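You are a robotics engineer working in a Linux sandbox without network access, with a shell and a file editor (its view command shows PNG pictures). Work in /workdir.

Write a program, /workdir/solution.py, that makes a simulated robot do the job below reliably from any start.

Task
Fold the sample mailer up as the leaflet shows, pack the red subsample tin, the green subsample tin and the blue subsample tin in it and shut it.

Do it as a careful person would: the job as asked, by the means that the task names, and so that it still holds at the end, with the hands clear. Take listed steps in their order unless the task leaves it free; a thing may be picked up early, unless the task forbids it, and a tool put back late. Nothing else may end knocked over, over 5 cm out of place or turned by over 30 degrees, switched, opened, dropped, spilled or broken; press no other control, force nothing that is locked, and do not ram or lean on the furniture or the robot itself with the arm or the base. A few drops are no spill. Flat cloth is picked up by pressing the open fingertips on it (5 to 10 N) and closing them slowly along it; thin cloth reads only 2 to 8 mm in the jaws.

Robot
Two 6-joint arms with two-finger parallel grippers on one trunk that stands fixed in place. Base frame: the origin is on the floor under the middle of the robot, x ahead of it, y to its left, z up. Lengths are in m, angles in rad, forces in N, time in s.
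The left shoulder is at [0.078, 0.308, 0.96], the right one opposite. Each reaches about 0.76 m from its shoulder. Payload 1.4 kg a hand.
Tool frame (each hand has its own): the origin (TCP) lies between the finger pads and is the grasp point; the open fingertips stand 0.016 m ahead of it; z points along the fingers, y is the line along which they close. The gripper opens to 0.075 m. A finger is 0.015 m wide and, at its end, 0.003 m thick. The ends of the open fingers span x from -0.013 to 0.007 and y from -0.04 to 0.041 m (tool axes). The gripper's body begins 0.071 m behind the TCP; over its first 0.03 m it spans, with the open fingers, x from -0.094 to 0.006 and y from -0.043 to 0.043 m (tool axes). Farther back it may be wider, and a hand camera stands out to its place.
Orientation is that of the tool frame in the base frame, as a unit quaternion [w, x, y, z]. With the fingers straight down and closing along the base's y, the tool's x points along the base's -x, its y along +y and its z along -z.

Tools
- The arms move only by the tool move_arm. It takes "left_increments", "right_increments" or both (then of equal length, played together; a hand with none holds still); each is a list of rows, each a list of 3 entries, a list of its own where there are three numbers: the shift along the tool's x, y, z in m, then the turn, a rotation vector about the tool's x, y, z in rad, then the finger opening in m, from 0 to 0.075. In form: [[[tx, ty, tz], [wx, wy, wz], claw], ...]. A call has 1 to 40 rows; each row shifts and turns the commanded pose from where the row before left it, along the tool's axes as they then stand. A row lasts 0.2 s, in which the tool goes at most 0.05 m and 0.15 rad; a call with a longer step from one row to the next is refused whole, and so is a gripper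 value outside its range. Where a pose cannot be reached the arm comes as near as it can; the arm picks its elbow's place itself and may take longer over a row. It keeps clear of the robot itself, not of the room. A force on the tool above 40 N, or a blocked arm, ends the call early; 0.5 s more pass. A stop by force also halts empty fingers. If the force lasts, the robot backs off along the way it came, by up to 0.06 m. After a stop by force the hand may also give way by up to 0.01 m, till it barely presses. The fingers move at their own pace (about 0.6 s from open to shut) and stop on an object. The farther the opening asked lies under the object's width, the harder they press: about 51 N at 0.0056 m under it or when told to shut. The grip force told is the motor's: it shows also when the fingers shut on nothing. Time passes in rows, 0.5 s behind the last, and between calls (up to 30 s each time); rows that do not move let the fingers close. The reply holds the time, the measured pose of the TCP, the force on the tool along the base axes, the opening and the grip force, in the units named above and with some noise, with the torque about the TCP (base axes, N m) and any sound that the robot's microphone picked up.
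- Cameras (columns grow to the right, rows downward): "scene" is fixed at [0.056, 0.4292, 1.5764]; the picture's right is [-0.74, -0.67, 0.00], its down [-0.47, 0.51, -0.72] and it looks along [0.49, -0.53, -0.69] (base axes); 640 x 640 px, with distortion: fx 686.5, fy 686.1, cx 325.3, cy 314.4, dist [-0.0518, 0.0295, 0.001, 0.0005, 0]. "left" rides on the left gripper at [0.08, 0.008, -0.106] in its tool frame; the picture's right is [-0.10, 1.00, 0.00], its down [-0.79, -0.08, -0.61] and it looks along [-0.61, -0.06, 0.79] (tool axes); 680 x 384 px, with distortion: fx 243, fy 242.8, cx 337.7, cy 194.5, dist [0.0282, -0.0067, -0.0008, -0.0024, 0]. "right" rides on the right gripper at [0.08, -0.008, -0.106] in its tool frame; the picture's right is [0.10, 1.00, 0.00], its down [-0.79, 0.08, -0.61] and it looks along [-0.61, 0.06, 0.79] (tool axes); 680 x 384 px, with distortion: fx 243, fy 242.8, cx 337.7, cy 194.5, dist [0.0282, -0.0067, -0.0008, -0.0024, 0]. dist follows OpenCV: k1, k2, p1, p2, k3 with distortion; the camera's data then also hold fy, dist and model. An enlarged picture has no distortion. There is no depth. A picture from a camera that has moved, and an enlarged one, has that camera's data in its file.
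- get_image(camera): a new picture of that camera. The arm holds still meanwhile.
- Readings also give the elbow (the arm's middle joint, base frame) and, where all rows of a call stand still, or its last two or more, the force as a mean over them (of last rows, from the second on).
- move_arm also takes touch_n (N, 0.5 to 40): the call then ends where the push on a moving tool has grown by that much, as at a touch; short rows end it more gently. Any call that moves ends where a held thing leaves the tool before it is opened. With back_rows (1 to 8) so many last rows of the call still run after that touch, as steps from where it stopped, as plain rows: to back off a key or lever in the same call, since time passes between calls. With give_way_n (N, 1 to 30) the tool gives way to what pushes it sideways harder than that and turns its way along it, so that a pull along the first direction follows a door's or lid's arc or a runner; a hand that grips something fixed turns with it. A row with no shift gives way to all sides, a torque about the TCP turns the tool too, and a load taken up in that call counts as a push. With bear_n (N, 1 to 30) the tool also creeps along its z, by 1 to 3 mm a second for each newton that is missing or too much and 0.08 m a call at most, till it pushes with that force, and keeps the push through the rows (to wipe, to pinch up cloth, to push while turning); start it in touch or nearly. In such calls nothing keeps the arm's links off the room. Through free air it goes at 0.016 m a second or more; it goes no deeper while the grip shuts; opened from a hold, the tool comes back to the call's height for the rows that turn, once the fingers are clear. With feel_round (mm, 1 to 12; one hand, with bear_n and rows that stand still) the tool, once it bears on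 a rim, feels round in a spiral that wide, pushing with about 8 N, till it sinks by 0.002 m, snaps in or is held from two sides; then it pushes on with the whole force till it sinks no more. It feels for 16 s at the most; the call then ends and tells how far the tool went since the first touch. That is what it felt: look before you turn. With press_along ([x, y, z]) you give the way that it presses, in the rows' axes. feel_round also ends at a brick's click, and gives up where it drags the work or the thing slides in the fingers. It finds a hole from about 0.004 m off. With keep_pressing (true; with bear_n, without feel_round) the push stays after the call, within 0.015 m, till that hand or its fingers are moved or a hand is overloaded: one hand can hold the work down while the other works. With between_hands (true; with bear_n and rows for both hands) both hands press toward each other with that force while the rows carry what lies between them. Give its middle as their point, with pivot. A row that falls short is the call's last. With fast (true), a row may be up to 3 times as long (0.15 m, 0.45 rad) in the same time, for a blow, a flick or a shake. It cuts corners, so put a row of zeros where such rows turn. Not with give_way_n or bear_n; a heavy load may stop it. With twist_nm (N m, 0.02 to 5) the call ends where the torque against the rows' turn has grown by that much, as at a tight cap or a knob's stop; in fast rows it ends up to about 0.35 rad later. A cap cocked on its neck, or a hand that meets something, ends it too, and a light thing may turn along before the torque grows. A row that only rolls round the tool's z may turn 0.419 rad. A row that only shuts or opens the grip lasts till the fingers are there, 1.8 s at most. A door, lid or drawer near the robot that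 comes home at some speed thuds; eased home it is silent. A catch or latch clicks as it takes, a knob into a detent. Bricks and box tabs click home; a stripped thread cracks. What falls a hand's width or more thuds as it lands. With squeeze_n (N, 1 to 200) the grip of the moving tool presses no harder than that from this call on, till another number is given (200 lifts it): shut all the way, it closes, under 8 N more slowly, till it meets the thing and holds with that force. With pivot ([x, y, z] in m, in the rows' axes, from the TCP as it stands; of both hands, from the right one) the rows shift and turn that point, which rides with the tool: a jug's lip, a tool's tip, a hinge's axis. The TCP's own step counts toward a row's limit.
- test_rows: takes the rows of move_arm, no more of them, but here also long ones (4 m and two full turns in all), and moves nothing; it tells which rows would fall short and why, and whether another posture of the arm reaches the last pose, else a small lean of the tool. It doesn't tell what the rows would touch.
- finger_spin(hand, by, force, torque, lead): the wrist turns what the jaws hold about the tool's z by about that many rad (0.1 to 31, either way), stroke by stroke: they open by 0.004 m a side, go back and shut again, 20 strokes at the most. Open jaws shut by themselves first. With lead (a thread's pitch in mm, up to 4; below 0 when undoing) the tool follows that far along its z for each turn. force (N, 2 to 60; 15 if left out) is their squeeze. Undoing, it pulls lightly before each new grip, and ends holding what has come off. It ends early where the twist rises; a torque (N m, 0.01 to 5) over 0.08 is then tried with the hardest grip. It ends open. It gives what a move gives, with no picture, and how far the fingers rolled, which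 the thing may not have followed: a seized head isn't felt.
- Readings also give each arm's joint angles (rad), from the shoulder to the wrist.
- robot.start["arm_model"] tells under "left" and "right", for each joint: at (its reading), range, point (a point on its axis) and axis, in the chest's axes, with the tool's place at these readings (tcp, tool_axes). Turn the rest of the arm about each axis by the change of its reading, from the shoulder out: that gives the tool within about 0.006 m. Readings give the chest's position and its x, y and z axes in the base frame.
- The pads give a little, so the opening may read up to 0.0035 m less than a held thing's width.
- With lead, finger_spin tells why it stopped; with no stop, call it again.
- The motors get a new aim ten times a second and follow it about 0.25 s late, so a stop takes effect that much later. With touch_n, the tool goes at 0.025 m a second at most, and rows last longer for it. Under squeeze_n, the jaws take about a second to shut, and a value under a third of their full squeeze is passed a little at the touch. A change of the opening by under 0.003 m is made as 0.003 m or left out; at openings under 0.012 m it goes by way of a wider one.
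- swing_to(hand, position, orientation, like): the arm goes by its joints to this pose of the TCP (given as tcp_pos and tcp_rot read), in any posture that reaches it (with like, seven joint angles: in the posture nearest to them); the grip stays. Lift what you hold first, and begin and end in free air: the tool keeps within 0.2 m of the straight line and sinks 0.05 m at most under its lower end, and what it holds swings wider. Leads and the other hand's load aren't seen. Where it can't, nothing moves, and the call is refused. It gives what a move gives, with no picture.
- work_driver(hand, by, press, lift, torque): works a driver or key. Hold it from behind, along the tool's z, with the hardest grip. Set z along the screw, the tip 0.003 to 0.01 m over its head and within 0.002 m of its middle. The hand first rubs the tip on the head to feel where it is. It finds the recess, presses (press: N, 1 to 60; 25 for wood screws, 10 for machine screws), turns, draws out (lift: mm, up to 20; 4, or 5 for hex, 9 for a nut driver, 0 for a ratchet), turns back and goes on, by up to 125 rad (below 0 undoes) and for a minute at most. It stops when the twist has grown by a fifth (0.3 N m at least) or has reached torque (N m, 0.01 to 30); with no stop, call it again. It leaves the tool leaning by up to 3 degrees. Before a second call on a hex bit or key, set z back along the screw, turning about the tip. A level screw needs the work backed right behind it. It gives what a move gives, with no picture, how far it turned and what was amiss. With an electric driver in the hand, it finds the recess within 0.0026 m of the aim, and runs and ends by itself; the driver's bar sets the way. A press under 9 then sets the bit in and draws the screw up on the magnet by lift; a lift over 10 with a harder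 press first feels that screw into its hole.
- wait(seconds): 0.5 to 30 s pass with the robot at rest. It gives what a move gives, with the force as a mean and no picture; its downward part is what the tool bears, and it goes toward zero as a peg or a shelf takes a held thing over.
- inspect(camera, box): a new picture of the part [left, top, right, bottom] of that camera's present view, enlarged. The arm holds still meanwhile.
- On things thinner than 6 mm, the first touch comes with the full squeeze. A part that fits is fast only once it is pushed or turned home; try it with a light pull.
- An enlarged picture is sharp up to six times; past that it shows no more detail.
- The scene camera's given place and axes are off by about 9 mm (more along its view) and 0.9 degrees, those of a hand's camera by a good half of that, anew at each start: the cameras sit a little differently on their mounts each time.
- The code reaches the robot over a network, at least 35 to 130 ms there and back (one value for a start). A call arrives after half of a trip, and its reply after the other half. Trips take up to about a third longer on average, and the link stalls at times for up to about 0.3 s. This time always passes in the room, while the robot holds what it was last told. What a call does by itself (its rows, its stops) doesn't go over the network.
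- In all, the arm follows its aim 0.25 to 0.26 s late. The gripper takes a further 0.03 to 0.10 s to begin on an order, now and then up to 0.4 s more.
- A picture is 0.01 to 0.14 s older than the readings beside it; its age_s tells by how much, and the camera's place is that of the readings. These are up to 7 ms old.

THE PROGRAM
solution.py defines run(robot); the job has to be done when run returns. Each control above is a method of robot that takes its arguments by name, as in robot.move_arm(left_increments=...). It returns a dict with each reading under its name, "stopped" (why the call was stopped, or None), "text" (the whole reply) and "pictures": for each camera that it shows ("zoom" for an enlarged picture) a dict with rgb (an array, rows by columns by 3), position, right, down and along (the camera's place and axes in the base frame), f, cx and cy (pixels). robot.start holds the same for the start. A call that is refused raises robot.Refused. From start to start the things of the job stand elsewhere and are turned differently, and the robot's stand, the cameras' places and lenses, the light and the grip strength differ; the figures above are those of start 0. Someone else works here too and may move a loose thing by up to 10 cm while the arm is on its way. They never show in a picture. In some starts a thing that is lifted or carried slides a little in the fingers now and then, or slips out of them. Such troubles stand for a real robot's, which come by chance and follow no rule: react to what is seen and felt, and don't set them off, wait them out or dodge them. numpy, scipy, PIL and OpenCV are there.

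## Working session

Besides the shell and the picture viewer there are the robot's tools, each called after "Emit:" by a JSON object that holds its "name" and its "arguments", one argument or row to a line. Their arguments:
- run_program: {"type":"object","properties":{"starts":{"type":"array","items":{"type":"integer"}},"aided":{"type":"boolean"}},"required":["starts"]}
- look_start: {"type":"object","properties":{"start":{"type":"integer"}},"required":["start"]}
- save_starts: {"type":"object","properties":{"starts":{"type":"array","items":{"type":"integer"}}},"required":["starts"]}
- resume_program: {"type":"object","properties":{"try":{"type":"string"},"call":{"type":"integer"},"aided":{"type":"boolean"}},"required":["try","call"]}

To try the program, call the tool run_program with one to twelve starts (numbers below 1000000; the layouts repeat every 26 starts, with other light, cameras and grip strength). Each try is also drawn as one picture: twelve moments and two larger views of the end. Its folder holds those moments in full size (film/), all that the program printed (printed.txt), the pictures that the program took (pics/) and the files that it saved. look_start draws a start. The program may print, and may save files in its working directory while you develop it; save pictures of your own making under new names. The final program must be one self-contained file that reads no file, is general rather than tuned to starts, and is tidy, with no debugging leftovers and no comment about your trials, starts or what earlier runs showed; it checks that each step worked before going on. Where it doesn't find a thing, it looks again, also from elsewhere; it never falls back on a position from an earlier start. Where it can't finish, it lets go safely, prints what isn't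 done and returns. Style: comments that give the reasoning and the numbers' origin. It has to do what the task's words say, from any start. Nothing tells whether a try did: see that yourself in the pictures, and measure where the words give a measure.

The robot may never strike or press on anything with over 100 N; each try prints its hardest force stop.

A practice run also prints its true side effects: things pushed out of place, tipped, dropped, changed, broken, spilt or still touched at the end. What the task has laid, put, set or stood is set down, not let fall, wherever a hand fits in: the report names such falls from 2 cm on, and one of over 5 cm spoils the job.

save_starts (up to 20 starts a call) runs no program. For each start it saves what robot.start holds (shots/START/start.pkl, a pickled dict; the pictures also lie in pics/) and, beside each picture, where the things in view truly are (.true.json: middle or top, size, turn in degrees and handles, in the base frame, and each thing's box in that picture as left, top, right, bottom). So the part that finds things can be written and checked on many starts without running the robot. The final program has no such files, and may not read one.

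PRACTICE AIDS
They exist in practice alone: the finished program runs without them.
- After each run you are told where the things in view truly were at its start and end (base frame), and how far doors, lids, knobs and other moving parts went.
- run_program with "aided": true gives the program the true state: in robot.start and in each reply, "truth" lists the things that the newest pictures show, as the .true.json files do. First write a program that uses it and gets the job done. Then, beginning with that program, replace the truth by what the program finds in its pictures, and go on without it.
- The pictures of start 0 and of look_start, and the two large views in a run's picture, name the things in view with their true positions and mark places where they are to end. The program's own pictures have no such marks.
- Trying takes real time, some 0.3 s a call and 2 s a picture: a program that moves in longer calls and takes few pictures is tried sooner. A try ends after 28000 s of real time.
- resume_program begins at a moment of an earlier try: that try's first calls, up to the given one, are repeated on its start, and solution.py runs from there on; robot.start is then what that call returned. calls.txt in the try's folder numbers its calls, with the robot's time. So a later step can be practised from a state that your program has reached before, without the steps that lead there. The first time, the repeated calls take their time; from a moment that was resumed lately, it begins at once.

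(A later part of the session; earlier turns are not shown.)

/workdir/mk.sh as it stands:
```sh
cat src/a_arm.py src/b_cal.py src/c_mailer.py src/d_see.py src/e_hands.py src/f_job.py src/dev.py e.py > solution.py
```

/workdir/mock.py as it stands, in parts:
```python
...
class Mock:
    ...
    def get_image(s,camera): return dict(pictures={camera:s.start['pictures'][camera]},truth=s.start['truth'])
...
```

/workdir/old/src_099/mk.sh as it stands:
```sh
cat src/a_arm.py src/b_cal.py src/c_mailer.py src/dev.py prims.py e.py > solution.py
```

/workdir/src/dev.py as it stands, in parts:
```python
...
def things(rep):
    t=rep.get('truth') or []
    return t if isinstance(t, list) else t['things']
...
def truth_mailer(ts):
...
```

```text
truly, at the start (base frame, m): sample mailer middle [0.463, -0.224, 0.741], turned 165.0 degrees; subsample tin middle [0.456, 0.127, 0.749], turned -116.0 degrees; sample mailer inside top [0.461, -0.227, 0.743], turned 165.0 degrees; subsample tin middle [0.514, -0.038, 0.749], turned -82.0 degrees; subsample tin middle [0.653, -0.468, 0.749], turned 108.0 degrees; sample mailer right back ear middle [0.333, -0.27, 0.741], turned to 0.0 degrees (shut 90.0, open 0.0); sample mailer right lid wing middle [0.321, -0.35, 0.741], turned to 0.0 degrees (shut 90.0, open 0.0); sample mailer right wall top middle [0.313, -0.183, 0.741], turned to -0.0 degrees (shut 90.0, open 0.0); sample mailer right inner wall middle [0.283, -0.174, 0.741], turned to -0.0 degrees (shut 90.0, open 0.0); sample mailer right outer wall middle [0.344, -0.191, 0.741], turned to -0.0 degrees (shut 90.0, open 0.0); sample mailer back wall middle [0.441, -0.301, 0.741], turned to -0.0 degrees (shut 90.0, open 0.0); sample mailer lid middle [0.42, -0.377, 0.741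], turned to -0.0 degrees (shut 90.0, open 0.0); sample mailer right front ear middle [0.375, -0.118, 0.741], turned to -0.0 degrees (shut 90.0, open 0.0); sample mailer tuck flap middle [0.401, -0.45, 0.741], turned to -0.0 degrees (shut 90.0, open 0.0); sample mailer front wall middle [0.484, -0.146, 0.741], turned to 0.0 degrees (shut 90.0, open 0.0); sample mailer left lid wing middle [0.52, -0.405, 0.741], turned to 0.0 degrees (shut 90.0, open 0.0)
truly, at the end (base frame, m): sample mailer middle [0.425, -0.039, 0.741], turned -97.0 degrees; subsample tin middle [0.425, 0.008, 0.752], turned 174.0 degrees; sample mailer inside top [0.429, -0.039, 0.743], turned -97.0 degrees; subsample tin middle [0.423, -0.04, 0.752], turned -30.0 degrees; subsample tin middle [0.414, -0.09, 0.752], turned -157.0 degrees; sample mailer right wall top middle [0.414, -0.129, 0.799], turned to 93.4 degrees (shut 90.0, open 0.0); sample mailer left wall top middle [0.435, 0.051, 0.799], turned to 93.6 degrees (shut 90.0, open 0.0); sample mailer right front ear middle [0.385, -0.125, 0.769], turned to 89.4 degrees (shut 90.0, open 0.0); sample mailer right outer wall middle [0.414, -0.132, 0.771], turned to 89.5 degrees (shut 90.0, open 0.0); sample mailer right inner wall middle [0.415, -0.125, 0.771], turned to 85.8 degrees (shut 90.0, open 0.0); sample mailer right lid wing middle [0.417, -0.118, 0.776], turned to 96.2 degrees (shut 90.0, open 0.0); sample mailer left front ear middle [0.406, 0.054, 0.769], turned to 89.4 degrees (shut 90.0, open 0.0); sample mailer left outer wall middle [0.436, 0.054, 0.771], turned to 89.5 degrees (shut 90.0, open 0.0); sample mailer left inner wall middle [0.435, 0.047, 0.771], turned to 85.7 degrees (shut 90.0, open 0.0); sample mailer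 left lid wing middle [0.435, 0.041, 0.776], turned to 94.7 degrees (shut 90.0, open 0.0); sample mailer lid middle [0.425, -0.039, 0.797], turned to 91.5 degrees (shut 90.0, open 0.0)
truly, parts that move: sample mailer right back ear turns from 90 (shut) to 0 (open) degrees: 0 at the start, -74.6 to 133 on the way, 89.5 at the end; sample mailer right lid wing turns from 90 (shut) to 0 (open) degrees: 0 at the start, -22.1 to 162.8 on the way, 96.2 at the end; sample mailer right wall top turns from 90 (shut) to 0 (open) degrees: -0 at the start, -1 to 95 on the way, 93.4 at the end; sample mailer right inner wall turns from 90 (shut) to 0 (open) degrees: -0 at the start, -0 to 110.6 on the way, 85.8 at the end; sample mailer right outer wall turns from 90 (shut) to 0 (open) degrees: -0 at the start, -0.1 to 90.5 on the way, 89.5 at the end; sample mailer back wall turns from 90 (shut) to 0 (open) degrees: -0 at the start, -0.1 to 161.4 on the way, 91.2 at the end; sample mailer lid turns from 90 (shut) to 0 (open) degrees: -0 at the start, -47.1 to 91.5 on the way, 91.5 at the end; sample mailer right front ear turns from 90 (shut) to 0 (open) degrees: -0 at the start, -0.1 to 139.2 on the way, 89.4 at the end
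Could not pack the green tin yet: the green tin is not where it was.
The mailer is folded, packed and shut.

start 433: the program ran to its end; ended at 1393 s after 803 calls; force stops 0; side effects: none; picture: runs/166_start433/film.png
truly, at the start (base frame, m): sample mailer middle [0.465, 0.022, 0.741], turned -93.0 degrees; subsample tin middle [0.772, 0.128, 0.749], turned -102.0 degrees; sample mailer inside top [0.469, 0.022, 0.743], turned -93.0 degrees; subsample tin middle [0.71, 0.21, 0.749], turned 112.0 degrees; subsample tin middle [0.485, -0.235, 0.749], turned -46.0 degrees; sample mailer right front ear middle [0.381, -0.086, 0.741], turned to -0.0 degrees (shut 90.0, open 0.0); sample mailer right inner wall middle [0.456, -0.164, 0.741], turned to 0.0 degrees (shut 90.0, open 0.0); sample mailer right wall top middle [0.458, -0.132, 0.741], turned to -0.0 degrees (shut 90.0, open 0.0); sample mailer right outer wall middle [0.459, -0.1, 0.741], turned to -0.0 degrees (shut 90.0, open 0.0); sample mailer front wall middle [0.385, 0.026, 0.741], turned to -0.0 degrees (shut 90.0, open 0.0); sample mailer right back ear middle [0.539, -0.093, 0.741], turned to 0.0 degrees (shut 90.0, open 0.0); sample mailer back wall middle [0.546, 0.019, 0.741], turned to -0.0 degrees (shut 90.0, open 0.0); sample mailer left front ear middle [0.391, 0.138, 0.741], turned to -0.0 degrees (shut 90.0, open 0.0); sample mailer right lid wing middle [0.62, -0.088, 0.741], turned to 0.0 degrees (shut 90.0, open 0.0); sample mailer left inner wall middle [0.473, 0.209, 0.741], turned to -0.0 degrees (shut 90.0, open 0.0); sample mailer left outer wall middle [0.471, 0.145, 0.741], turned to -0.0 degrees (shut 90.0, open 0.0)
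truly, at the end (base frame, m): sample mailer middle [0.432, -0.034, 0.741], turned -91.0 degrees; subsample tin middle [0.432, -0.032, 0.752], turned -176.0 degrees; sample mailer inside top [0.436, -0.034, 0.743], turned -91.0 degrees; subsample tin middle [0.429, 0.021, 0.752], turned 29.0 degrees; subsample tin middle [0.424, -0.083, 0.752], turned 28.0 degrees; sample mailer right wall top middle [0.43, -0.124, 0.799], turned to 93.7 degrees (shut 90.0, open 0.0); sample mailer left wall top middle [0.433, 0.057, 0.799], turned to 93.8 degrees (shut 90.0, open 0.0); sample mailer right front ear middle [0.4, -0.123, 0.769], turned to 89.4 degrees (shut 90.0, open 0.0); sample mailer right outer wall middle [0.43, -0.127, 0.771], turned to 89.5 degrees (shut 90.0, open 0.0); sample mailer left front ear middle [0.404, 0.057, 0.769], turned to 89.4 degrees (shut 90.0, open 0.0); sample mailer left outer wall middle [0.434, 0.06, 0.771], turned to 89.5 degrees (shut 90.0, open 0.0); sample mailer right inner wall middle [0.43, -0.12, 0.771], turned to 85.5 degrees (shut 90.0, open 0.0); sample mailer right lid wing middle [0.431, -0.114, 0.776], turned to 93.9 degrees (shut 90.0, open 0.0); sample mailer left inner wall middle [0.433, 0.053, 0.771], turned to 85.5 degrees (shut 90.0, open 0.0); sample mailer left lid wing middle [0.434, 0.047, 0.776], turned to 93.7 degrees (shut 90.0, open 0.0); sample mailer right back ear middle [0.458, -0.124, 0.769], turned to 89.5 degrees (shut 90.0, open 0.0)
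truly, parts that move: sample mailer right front ear turns from 90 (shut) to 0 (open) degrees: -0 at the start, -0 to 136.8 on the way, 89.4 at the end; sample mailer right inner wall turns from 90 (shut) to 0 (open) degrees: 0 at the start, 0 to 111.1 on the way, 85.5 at the end; sample mailer right wall top turns from 90 (shut) to 0 (open) degrees: -0 at the start, -0.6 to 94.9 on the way, 93.7 at the end; sample mailer right outer wall turns from 90 (shut) to 0 (open) degrees: -0 at the start, -0.2 to 90.5 on the way, 89.5 at the end; sample mailer front wall turns from 90 (shut) to 0 (open) degrees: -0 at the start, -0 to 101.2 on the way, 89.3 at the end; sample mailer right back ear turns from 90 (shut) to 0 (open) degrees: 0 at the start, -72 to 138.3 on the way, 89.5 at the end; sample mailer back wall turns from 90 (shut) to 0 (open) degrees: -0 at the start, -0.1 to 160.6 on the way, 91.2 at the end; sample mailer left front ear turns from 90 (shut) to 0 (open) degrees: -0 at the start, -0 to 136.3 on the way, 89.4 at the end
The mailer is folded, packed and shut.

start 434: the program ran to its end; ended at 1442 s after 821 calls; force stops 0; side effects: none; picture: runs/166_start434/film.png
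truly, at the start (base frame, m): sample mailer middle [0.488, -0.065, 0.741], turned 98.0 degrees; subsample tin middle [0.449, 0.197, 0.749], turned -142.0 degrees; sample mailer inside top [0.484, -0.066, 0.743], turned 98.0 degrees; subsample tin middle [0.431, 0.301, 0.749], turned -116.0 degrees; subsample tin middle [0.348, -0.286, 0.749], turned 64.0 degrees; sample mailer left lid wing middle [0.343, -0.189, 0.741], turned to 0.0 degrees (shut 90.0, open 0.0); sample mailer left back ear middle [0.424, -0.187, 0.741], turned to 0.0 degrees (shut 90.0, open 0.0); sample mailer lid middle [0.33, -0.086, 0.741], turned to -0.0 degrees (shut 90.0, open 0.0); sample mailer back wall middle [0.408, -0.076, 0.741], turned to -0.0 degrees (shut 90.0, open 0.0); sample mailer tuck flap middle [0.255, -0.096, 0.741], turned to -0.0 degrees (shut 90.0, open 0.0); sample mailer right inner wall middle [0.463, 0.12, 0.741], turned to 0.0 degrees (shut 90.0, open 0.0); sample mailer left outer wall middle [0.504, -0.186, 0.741], turned to -0.0 degrees (shut 90.0, open 0.0); sample mailer right wall top middle [0.467, 0.088, 0.741], turned to -0.0 degrees (shut 90.0, open 0.0); sample mailer right back ear middle [0.394, 0.036, 0.741], turned to 0.0 degrees (shut 90.0, open 0.0); sample mailer left wall top middle [0.508, -0.219, 0.741], turned to -0.0 degrees (shut 90.0, open 0.0); sample mailer right lid wing middle [0.316, 0.016, 0.741], turned to 0.0 degrees (shut 90.0, open 0.0)
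truly, at the end (base frame, m): sample mailer middle [0.421, -0.032, 0.741], turned -95.0 degrees; subsample tin middle [0.42, -0.033, 0.752], turned 141.0 degrees; sample mailer inside top [0.425, -0.033, 0.743], turned -95.0 degrees; subsample tin middle [0.422, 0.017, 0.752], turned 151.0 degrees; subsample tin middle [0.418, -0.08, 0.752], turned 146.0 degrees; sample mailer right wall top middle [0.413, -0.122, 0.799], turned to 94.0 degrees (shut 90.0, open 0.0); sample mailer left wall top middle [0.429, 0.057, 0.799], turned to 94.1 degrees (shut 90.0, open 0.0); sample mailer right front ear middle [0.384, -0.119, 0.769], turned to 89.4 degrees (shut 90.0, open 0.0); sample mailer right outer wall middle [0.413, -0.126, 0.771], turned to 89.5 degrees (shut 90.0, open 0.0); sample mailer right inner wall middle [0.413, -0.118, 0.771], turned to 85.3 degrees (shut 90.0, open 0.0); sample mailer left front ear middle [0.4, 0.06, 0.769], turned to 89.4 degrees (shut 90.0, open 0.0); sample mailer right lid wing middle [0.415, -0.112, 0.776], turned to 95.3 degrees (shut 90.0, open 0.0); sample mailer left outer wall middle [0.43, 0.061, 0.771], turned to 89.5 degrees (shut 90.0, open 0.0); sample mailer left inner wall middle [0.429, 0.054, 0.771], turned to 85.2 degrees (shut 90.0, open 0.0); sample mailer left lid wing middle [0.43, 0.048, 0.776], turned to 94.3 degrees (shut 90.0, open 0.0); sample mailer lid middle [0.422, -0.032, 0.797], turned to 91.5 degrees (shut 90.0, open 0.0)
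truly, parts that move: sample mailer left lid wing turns from 90 (shut) to 0 (open) degrees: 0 at the start, -0.1 to 162.1 on the way, 94.3 at the end; sample mailer left back ear turns from 90 (shut) to 0 (open) degrees: 0 at the start, -73.1 to 134.5 on the way, 89.5 at the end; sample mailer lid turns from 90 (shut) to 0 (open) degrees: -0 at the start, -45.6 to 91.5 on the way, 91.5 at the end; sample mailer back wall turns from 90 (shut) to 0 (open) degrees: -0 at the start, -0.1 to 161 on the way, 91.2 at the end; sample mailer tuck flap turns from 90 (shut) to 0 (open) degrees: -0 at the start, -0 to 123.2 on the way, 88.1 at the end; sample mailer right inner wall turns from 90 (shut) to 0 (open) degrees: 0 at the start, 0 to 113.4 on the way, 85.3 at the end; sample mailer left outer wall turns from 90 (shut) to 0 (open) degrees: -0 at the start, -0.1 to 90.5 on the way, 89.5 at the end; sample mailer right wall top turns from 90 (shut) to 0 (open) degrees: -0 at the start, -0.7 to 94.9 on the way, 94 at the end
The mailer is folded, packed and shut.

start 438: the program ran to its end; ended at 1363 s after 818 calls; force stops 0; side effects: none; picture: runs/166_start438/film.png
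truly, at the start (base frame, m): sample mailer middle [0.363, -0.067, 0.741], turned -100.0 degrees; subsample tin middle [0.536, 0.131, 0.749], turned 132.0 degrees; sample mailer inside top [0.367, -0.068, 0.743], turned -100.0 degrees; subsample tin middle [0.425, 0.221, 0.749], turned 113.0 degrees; subsample tin middle [0.338, -0.47, 0.749], turned -102.0 degrees; sample mailer left front ear middle [0.304, 0.057, 0.741], turned to -0.0 degrees (shut 90.0, open 0.0); sample mailer left outer wall middle [0.383, 0.053, 0.741], turned to -0.0 degrees (shut 90.0, open 0.0); sample mailer left wall top middle [0.389, 0.085, 0.741], turned to -0.0 degrees (shut 90.0, open 0.0); sample mailer left inner wall middle [0.394, 0.116, 0.741], turned to -0.0 degrees (shut 90.0, open 0.0); sample mailer front wall middle [0.284, -0.054, 0.741], turned to 0.0 degrees (shut 90.0, open 0.0); sample mailer left back ear middle [0.46, 0.03, 0.741], turned to 0.0 degrees (shut 90.0, open 0.0); sample mailer right front ear middle [0.266, -0.165, 0.741], turned to -0.0 degrees (shut 90.0, open 0.0); sample mailer right outer wall middle [0.342, -0.188, 0.741], turned to -0.0 degrees (shut 90.0, open 0.0); sample mailer right wall top middle [0.337, -0.22, 0.741], turned to -0.0 degrees (shut 90.0, open 0.0); sample mailer right inner wall middle [0.331, -0.251, 0.741], turned to -0.0 degrees (shut 90.0, open 0.0); sample mailer back wall middle [0.442, -0.081, 0.741], turned to -0.0 degrees (shut 90.0, open 0.0)
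truly, at the end (base frame, m): sample mailer middle [0.408, -0.032, 0.741], turned -93.0 degrees; subsample tin middle [0.406, -0.03, 0.752], turned 65.0 degrees; sample mailer inside top [0.412, -0.033, 0.743], turned -93.0 degrees; subsample tin middle [0.411, 0.017, 0.752], turned 34.0 degrees; subsample tin middle [0.403, -0.081, 0.752], turned 15.0 degrees; sample mailer right wall top middle [0.402, -0.122, 0.799], turned to 93.8 degrees (shut 90.0, open 0.0); sample mailer left wall top middle [0.413, 0.058, 0.799], turned to 93.6 degrees (shut 90.0, open 0.0); sample mailer right front ear middle [0.373, -0.121, 0.769], turned to 89.4 degrees (shut 90.0, open 0.0); sample mailer right outer wall middle [0.402, -0.126, 0.771], turned to 89.5 degrees (shut 90.0, open 0.0); sample mailer left front ear middle [0.384, 0.059, 0.769], turned to 89.4 degrees (shut 90.0, open 0.0); sample mailer right inner wall middle [0.402, -0.119, 0.771], turned to 85.5 degrees (shut 90.0, open 0.0); sample mailer right lid wing middle [0.404, -0.113, 0.776], turned to 94.6 degrees (shut 90.0, open 0.0); sample mailer left outer wall middle [0.413, 0.061, 0.771], turned to 89.5 degrees (shut 90.0, open 0.0); sample mailer left inner wall middle [0.413, 0.054, 0.771], turned to 85.7 degrees (shut 90.0, open 0.0); sample mailer left lid wing middle [0.414, 0.047, 0.776], turned to 95.7 degrees (shut 90.0, open 0.0); sample mailer lid middle [0.408, -0.032, 0.797], turned to 91.5 degrees (shut 90.0, open 0.0)
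truly, parts that move: sample mailer left front ear turns from 90 (shut) to 0 (open) degrees: -0 at the start, -0 to 132.4 on the way, 89.4 at the end; sample mailer left outer wall turns from 90 (shut) to 0 (open) degrees: -0 at the start, -0.1 to 90.5 on the way, 89.5 at the end; sample mailer left wall top turns from 90 (shut) to 0 (open) degrees: -0 at the start, -0.9 to 94.8 on the way, 93.6 at the end; sample mailer left inner wall turns from 90 (shut) to 0 (open) degrees: -0 at the start, -0 to 111.1 on the way, 85.7 at the end; sample mailer front wall turns from 90 (shut) to 0 (open) degrees: 0 at the start, 0 to 105.3 on the way, 89.3 at the end; sample mailer left back ear turns from 90 (shut) to 0 (open) degrees: 0 at the start, -74.5 to 135.8 on the way, 89.5 at the end; sample mailer right front ear turns from 90 (shut) to 0 (open) degrees: -0 at the start, -0 to 134.1 on the way, 89.4 at the end; sample mailer right outer wall turns from 90 (shut) to 0 (open) degrees: -0 at the start, -0.1 to 90.5 on the way, 89.5 at the end
Could not pack the blue tin yet: the blue tin is not where it was.
The mailer is folded, packed and shut.
```

View /workdir/runs/166_start433/film.png

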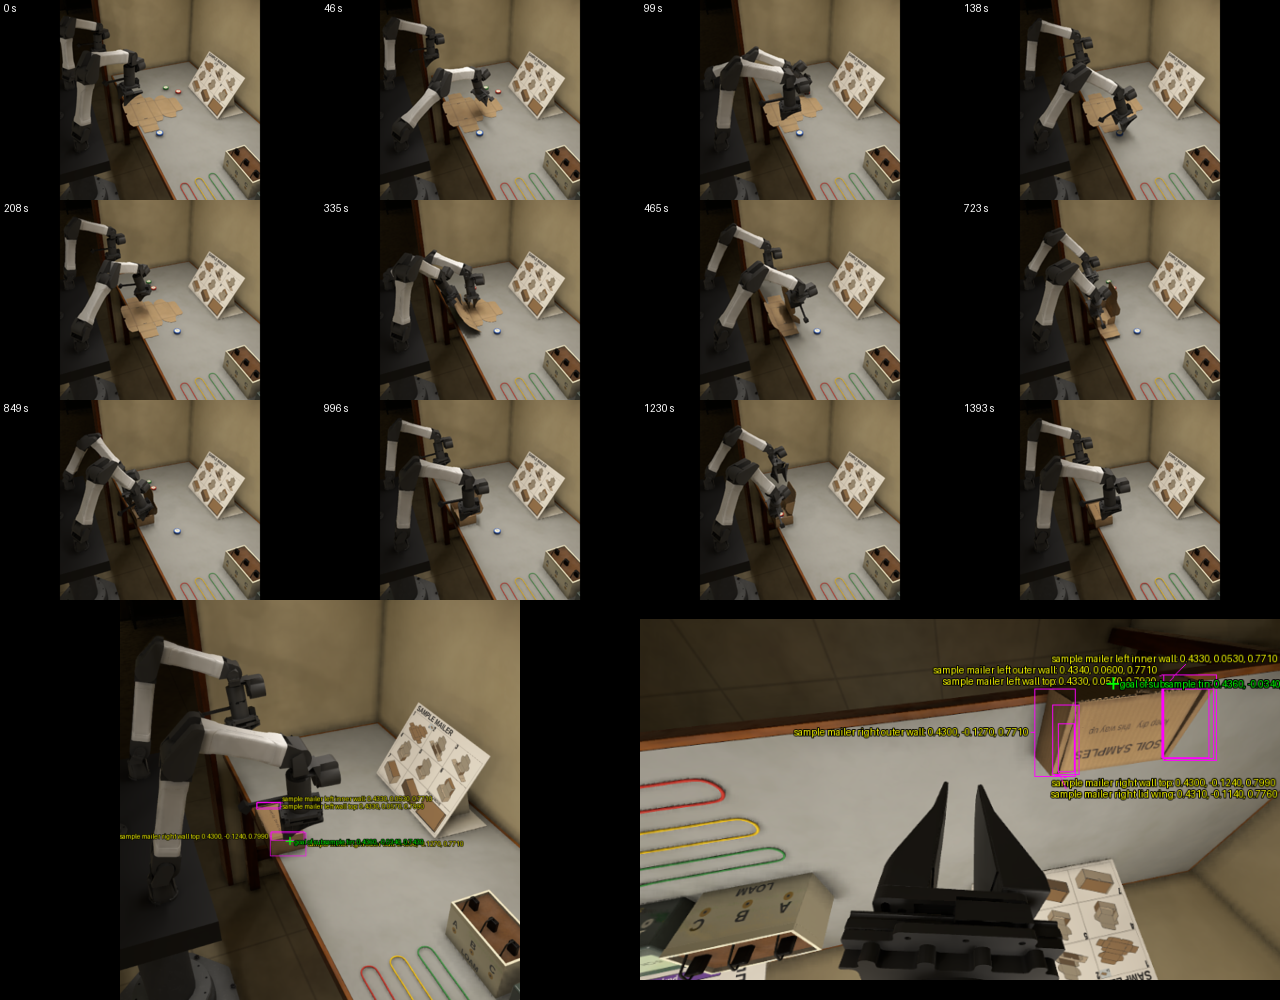

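View /workdir/runs/166_start429/film.png

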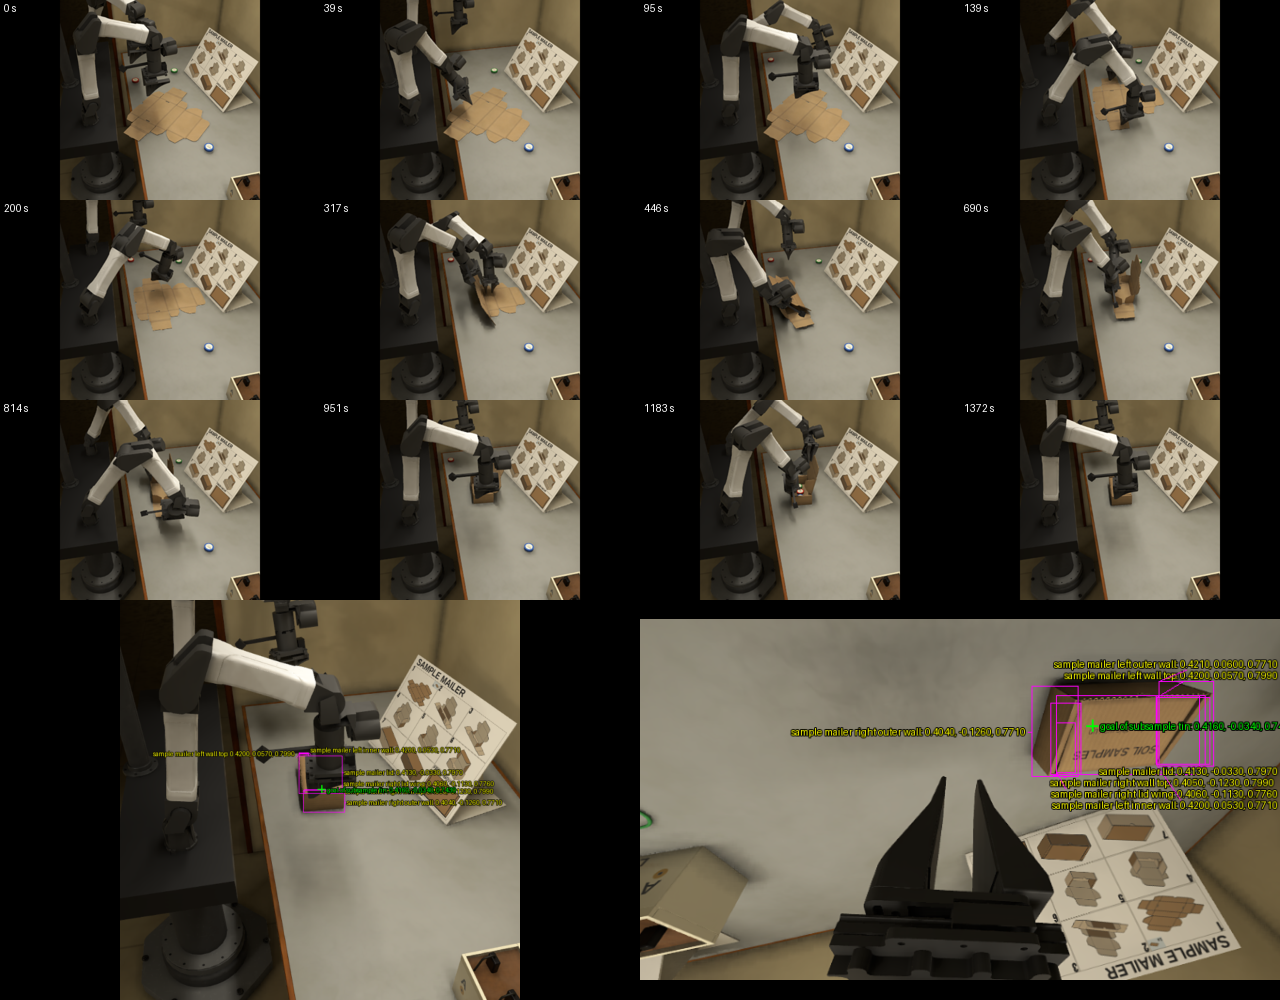

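```bash
cd /workdir && cp solution.py old/final_166.py && rm -rf old/src_166 && cp -r src old/src_166 && grep -B4 -A8 -m1 swing runs/166_start429/calls.txt; grep -h "blocked" runs/1[2-6]*/log.txt runs/1[2-6]*/printed.txt | cut -c1-150 | sort | uniq -c; grep -l "blocked" runs/1[2-6]*/log.txt
```

```text
272 457.0 s move_arm
273 457.1 s inspect
274 457.2 s inspect
275 466.0 s move_arm
276 466.9 s swing_to
277 468.2 s move_arm
278 469.0 s swing_to
279 469.8 s swing_to
280 470.5 s move_arm
281 471.3 s swing_to
282 472.1 s swing_to
283 472.9 s move_arm
284 473.6 s swing_to
      1   STOP 111 row 9 (left hand): the arm was blocked (hand 
      1   STOP 278 row 2 (left hand): the arm was blocked; the c
      1   STOP 309 row 12 (left hand): the arm was blocked (hand
      1   STOP 331 row 2 (left hand): the arm was blocked; the c
      1 Could not fold the right back ear in yet: stopped in row 22 (left hand): the arm was blocked (arm near the robot's body); the commanded pose is now th
runs/121_start30/log.txt
runs/141_start96/log.txt
runs/151_start169/log.txt
runs/156_start204/log.txt
```

```bash
cd /workdir && grep -B6 -A6 "blocked" runs/151_start169/log.txt runs/156_start204/log.txt runs/141_start96/log.txt | grep -v swing | cut -c1-150; cat > e.py <<'E'
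def run(robot):
    print(robot.start['text'][:900])
    print(truth_mailer(things(robot.get_image(camera='scene'))))
E
sh mk.sh
```

```text
runs/151_start169/log.txt-   262 M2,-1,2 fw=41   
runs/151_start169/log.txt-262 raise the back wall
runs/151_start169/log.txt-   270 M2,-0,2    
runs/151_start169/log.txt-   290 M0,-8,3 bw=135 rlw=-16   
runs/151_start169/log.txt-   304 M0,3,-0 bw=94 rbe=-39 rlw=-5 lbe=-37   
runs/151_start169/log.txt-304 raise the front wall
runs/151_start169/log.txt:  STOP 309 row 12 (left hand): the arm was blocked (hand
runs/151_start169/log.txt-  TROUBLE 311 stopped in row 12 (left hand): the arm was bl raise_front/press_down/_logged/move/send/heed
runs/151_start169/log.txt-   317 M86,-10,-9 bw=84   
runs/151_start169/log.txt-317 raise the front wall
runs/151_start169/log.txt-  STOP 324 row 3 (right hand): force at 50 N (the readin
--
runs/156_start204/log.txt-   275 M17,-6,17 fw=33   
runs/156_start204/log.txt-275 raise the front wall
runs/156_start204/log.txt-   295 M17,-6,17 fw=51   
runs/156_start204/log.txt-295 raise the back wall
runs/156_start204/log.txt-   304 M17,-5,17    
runs/156_start204/log.txt-   326 M17,-13,14 bw=135 rlw=-16   
runs/156_start204/log.txt:  STOP 331 row 2 (left hand): the arm was blocked; the c
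runs/156_start204/log.txt-  TROUBLE 333 stopped in row 2 (left hand): the arm was blo raise_back/_logged/move/send/faulty/heed
runs/156_start204/log.txt-   342 M68,-34,-6 bw=83 rlw=-10 rlw!-2  
runs/156_start204/log.txt-342 raise the back wall
runs/156_start204/log.txt-   347 M69,-34,-6 rbe=-5 rlw=-3   
--
runs/141_start96/log.txt-76 put the blue tin aside
runs/141_start96/log.txt-   grip L6 tip-2,2 w40.6
runs/141_start96/log.txt-   tins(4) b[-4  2]
runs/141_start96/log.txt-95 slide the blank within reach
runs/141_start96/log.txt-   102 M-5,58,-166    
runs/141_start96/log.txt-   109 M-59,7,-92    
runs/141_start96/log.txt:  STOP 111 row 9 (left hand): the arm was blocked (hand 
runs/141_start96/log.txt-  TROUBLE 113 stopped in row 9 (left hand): the arm was blo slide_home/slide/_logged/move/send
runs/141_start96/log.txt-   122 M-54,8,-92    
runs/141_start96/log.txt-122 slide the blank within reach
runs/141_start96/log.txt-   129 M-25,-46,-11    
```

Emit:
{"name": "resume_program", "arguments": {
  "try": "166_start429",
  "call": 275,
  "aided": true
}}

```text
start 429: the program ran to its end; ended at 466 s after 1 calls; force stops 0; side effects: none; picture: runs/167_start429/film.png
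truly, at the start (base frame, m): sample mailer middle [0.375, -0.171, 0.741], turned -136.0 degrees; subsample tin middle [0.294, 0.106, 0.749], turned -40.0 degrees; sample mailer inside top [0.378, -0.174, 0.743], turned -136.0 degrees; subsample tin middle [0.541, 0.161, 0.749], turned 125.0 degrees; subsample tin middle [0.544, -0.459, 0.749], turned 126.0 degrees; sample mailer right outer wall middle [0.286, -0.255, 0.741], turned to -0.0 degrees (shut 90.0, open 0.0); sample mailer right wall top middle [0.263, -0.278, 0.741], turned to -0.0 degrees (shut 90.0, open 0.0); sample mailer right back ear middle [0.348, -0.306, 0.741], turned to 0.0 degrees (shut 90.0, open 0.0); sample mailer right front ear middle [0.239, -0.191, 0.741], turned to -0.0 degrees (shut 90.0, open 0.0); sample mailer right inner wall middle [0.24, -0.299, 0.741], turned to -0.0 degrees (shut 90.0, open 0.0); sample mailer back wall middle [0.431, -0.229, 0.741], turned to -0.0 degrees (shut 90.0, open 0.0); sample mailer front wall middle [0.32, -0.113, 0.741], turned to 0.0 degrees (shut 90.0, open 0.0); sample mailer left front ear middle [0.402, -0.036, 0.741], turned to -0.0 degrees (shut 90.0, open 0.0); sample mailer right lid wing middle [0.411, -0.357, 0.741], turned to 0.0 degrees (shut 90.0, open 0.0); sample mailer lid middle [0.485, -0.286, 0.741], turned to -0.0 degrees (shut 90.0, open 0.0); sample mailer left outer wall middle [0.464, -0.086, 0.741], turned to -0.0 degrees (shut 90.0, open 0.0)
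truly, at the end (base frame, m): sample mailer middle [0.358, -0.081, 0.741], turned -84.0 degrees; subsample tin middle [0.293, 0.345, 0.749], turned 9.0 degrees; sample mailer inside top [0.362, -0.081, 0.743], turned -84.0 degrees; subsample tin middle [0.596, 0.262, 0.749], turned 137.0 degrees; subsample tin middle [0.544, -0.459, 0.749], turned 126.0 degrees; sample mailer left front ear middle [0.275, 0.023, 0.761], turned to 0.0 degrees (shut 90.0, open 0.0); sample mailer front wall middle [0.287, -0.089, 0.762], turned to 45.8 degrees (shut 90.0, open 0.0); sample mailer left outer wall middle [0.344, 0.04, 0.742], turned to 0.1 degrees (shut 90.0, open 0.0); sample mailer left wall top middle [0.341, 0.073, 0.742], turned to -0.8 degrees (shut 90.0, open 0.0); sample mailer left inner wall middle [0.337, 0.103, 0.747], turned to 12.6 degrees (shut 90.0, open 0.0); sample mailer right lid wing middle [0.415, -0.179, 0.85], turned to -0.8 degrees (shut 90.0, open 0.0); sample mailer left lid wing middle [0.392, 0.026, 0.85], turned to 0.4 degrees (shut 90.0, open 0.0); sample mailer lid middle [0.403, -0.076, 0.849], turned to 0.1 degrees (shut 90.0, open 0.0); sample mailer right inner wall middle [0.378, -0.266, 0.749], turned to 13.5 degrees (shut 90.0, open 0.0); sample mailer back wall middle [0.408, -0.076, 0.771], turned to 92.9 degrees (shut 90.0, open 0.0); sample mailer right front ear middle [0.3, -0.201, 0.761], turned to 0.7 degrees (shut 90.0, open 0.0)
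truly, parts that move: sample mailer right outer wall turns from 90 (shut) to 0 (open) degrees: -0 at the start, -0.2 to 3 on the way, 0.6 at the end; sample mailer right wall top turns from 90 (shut) to 0 (open) degrees: -0 at the start, -0.8 to 2.3 on the way, 0.3 at the end; sample mailer right back ear turns from 90 (shut) to 0 (open) degrees: 0 at the start, -60.4 to 0.2 on the way, -29.7 at the end; sample mailer right front ear turns from 90 (shut) to 0 (open) degrees: -0 at the start, -0 to 0.7 on the way, 0.7 at the end; sample mailer right inner wall turns from 90 (shut) to 0 (open) degrees: -0 at the start, -0 to 38.8 on the way, 13.5 at the end; sample mailer back wall turns from 90 (shut) to 0 (open) degrees: -0 at the start, -0.1 to 157.3 on the way, 92.9 at the end; sample mailer front wall turns from 90 (shut) to 0 (open) degrees: 0 at the start, 0 to 108.1 on the way, 45.8 at the end; sample mailer left front ear turns from 90 (shut) to 0 (open) degrees: -0 at the start, -0.1 to -0 on the way, 0 at the end
time: 466.0
left_tcp_pos: [0.2365, 0.0002, 0.828]
left_tcp_rot: [0.395, 0.664, 0.634, -0.032]
left_ft_force: [-1.9, 0.4, -1.6]
left_ft_torque: [-0.05, -0.08, 0.0]
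left_gripper_width: 0.0441
left_gripper_force: 0.0
left_joint angles: [1.21, 0.14, 0.0, 2.609, -0.398, 1.803, -0.506]
left_elbow: [0.0801, 0.247, 1.221]
right_tcp_pos: [0.3477, -0.2826, 0.9412]
right_tcp_rot: [0.015, 0.092, 0.991, 0.095]
right_ft_force: [0.3, 0.0, 1.0]
right_ft_torque: [-0.01, 0.05, 0.0]
right_gripper_width: 0.0196
right_gripper_force: 0.1
right_joint angles: [-0.068, 0.197, 0.0, 1.773, 1.134, 1.381, 0.12]
right_elbow: [0.132, -0.305, 1.2189]
left joints allow a turn about the tool's z of: [0.0, -0.175]
chest position: [-0.0002, -0.0, 0.9601]
chest axes: [[1.0, 0.0, 0.0], [0.0, 1.0, 0.0], [0.0, 0.0, 1.0]]
stops so far: 1
stopped in row 22 (left hand): the arm was blocked (arm near the robot's body); the command
(array([ 0.358, -0.081,  0.74 ]), np.float64(-83.65980825409008), 0)
```

```bash
cd /workdir && cp old/final_166.py solution.py
```

```text
(no output)
```

```bash
cd /workdir && cmp solution.py old/final_166.py && echo same && python3 -m py_compile solution.py && wc -l solution.py && grep -nE "open\(|pickle|np\.load|imread|imwrite|truth|\.save\(" solution.py; grep -niE "#.*(trial|start [0-9]|run [0-9]|earlier run|debug|tries)" solution.py | head
```

```text
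same
2582 solution.py
```

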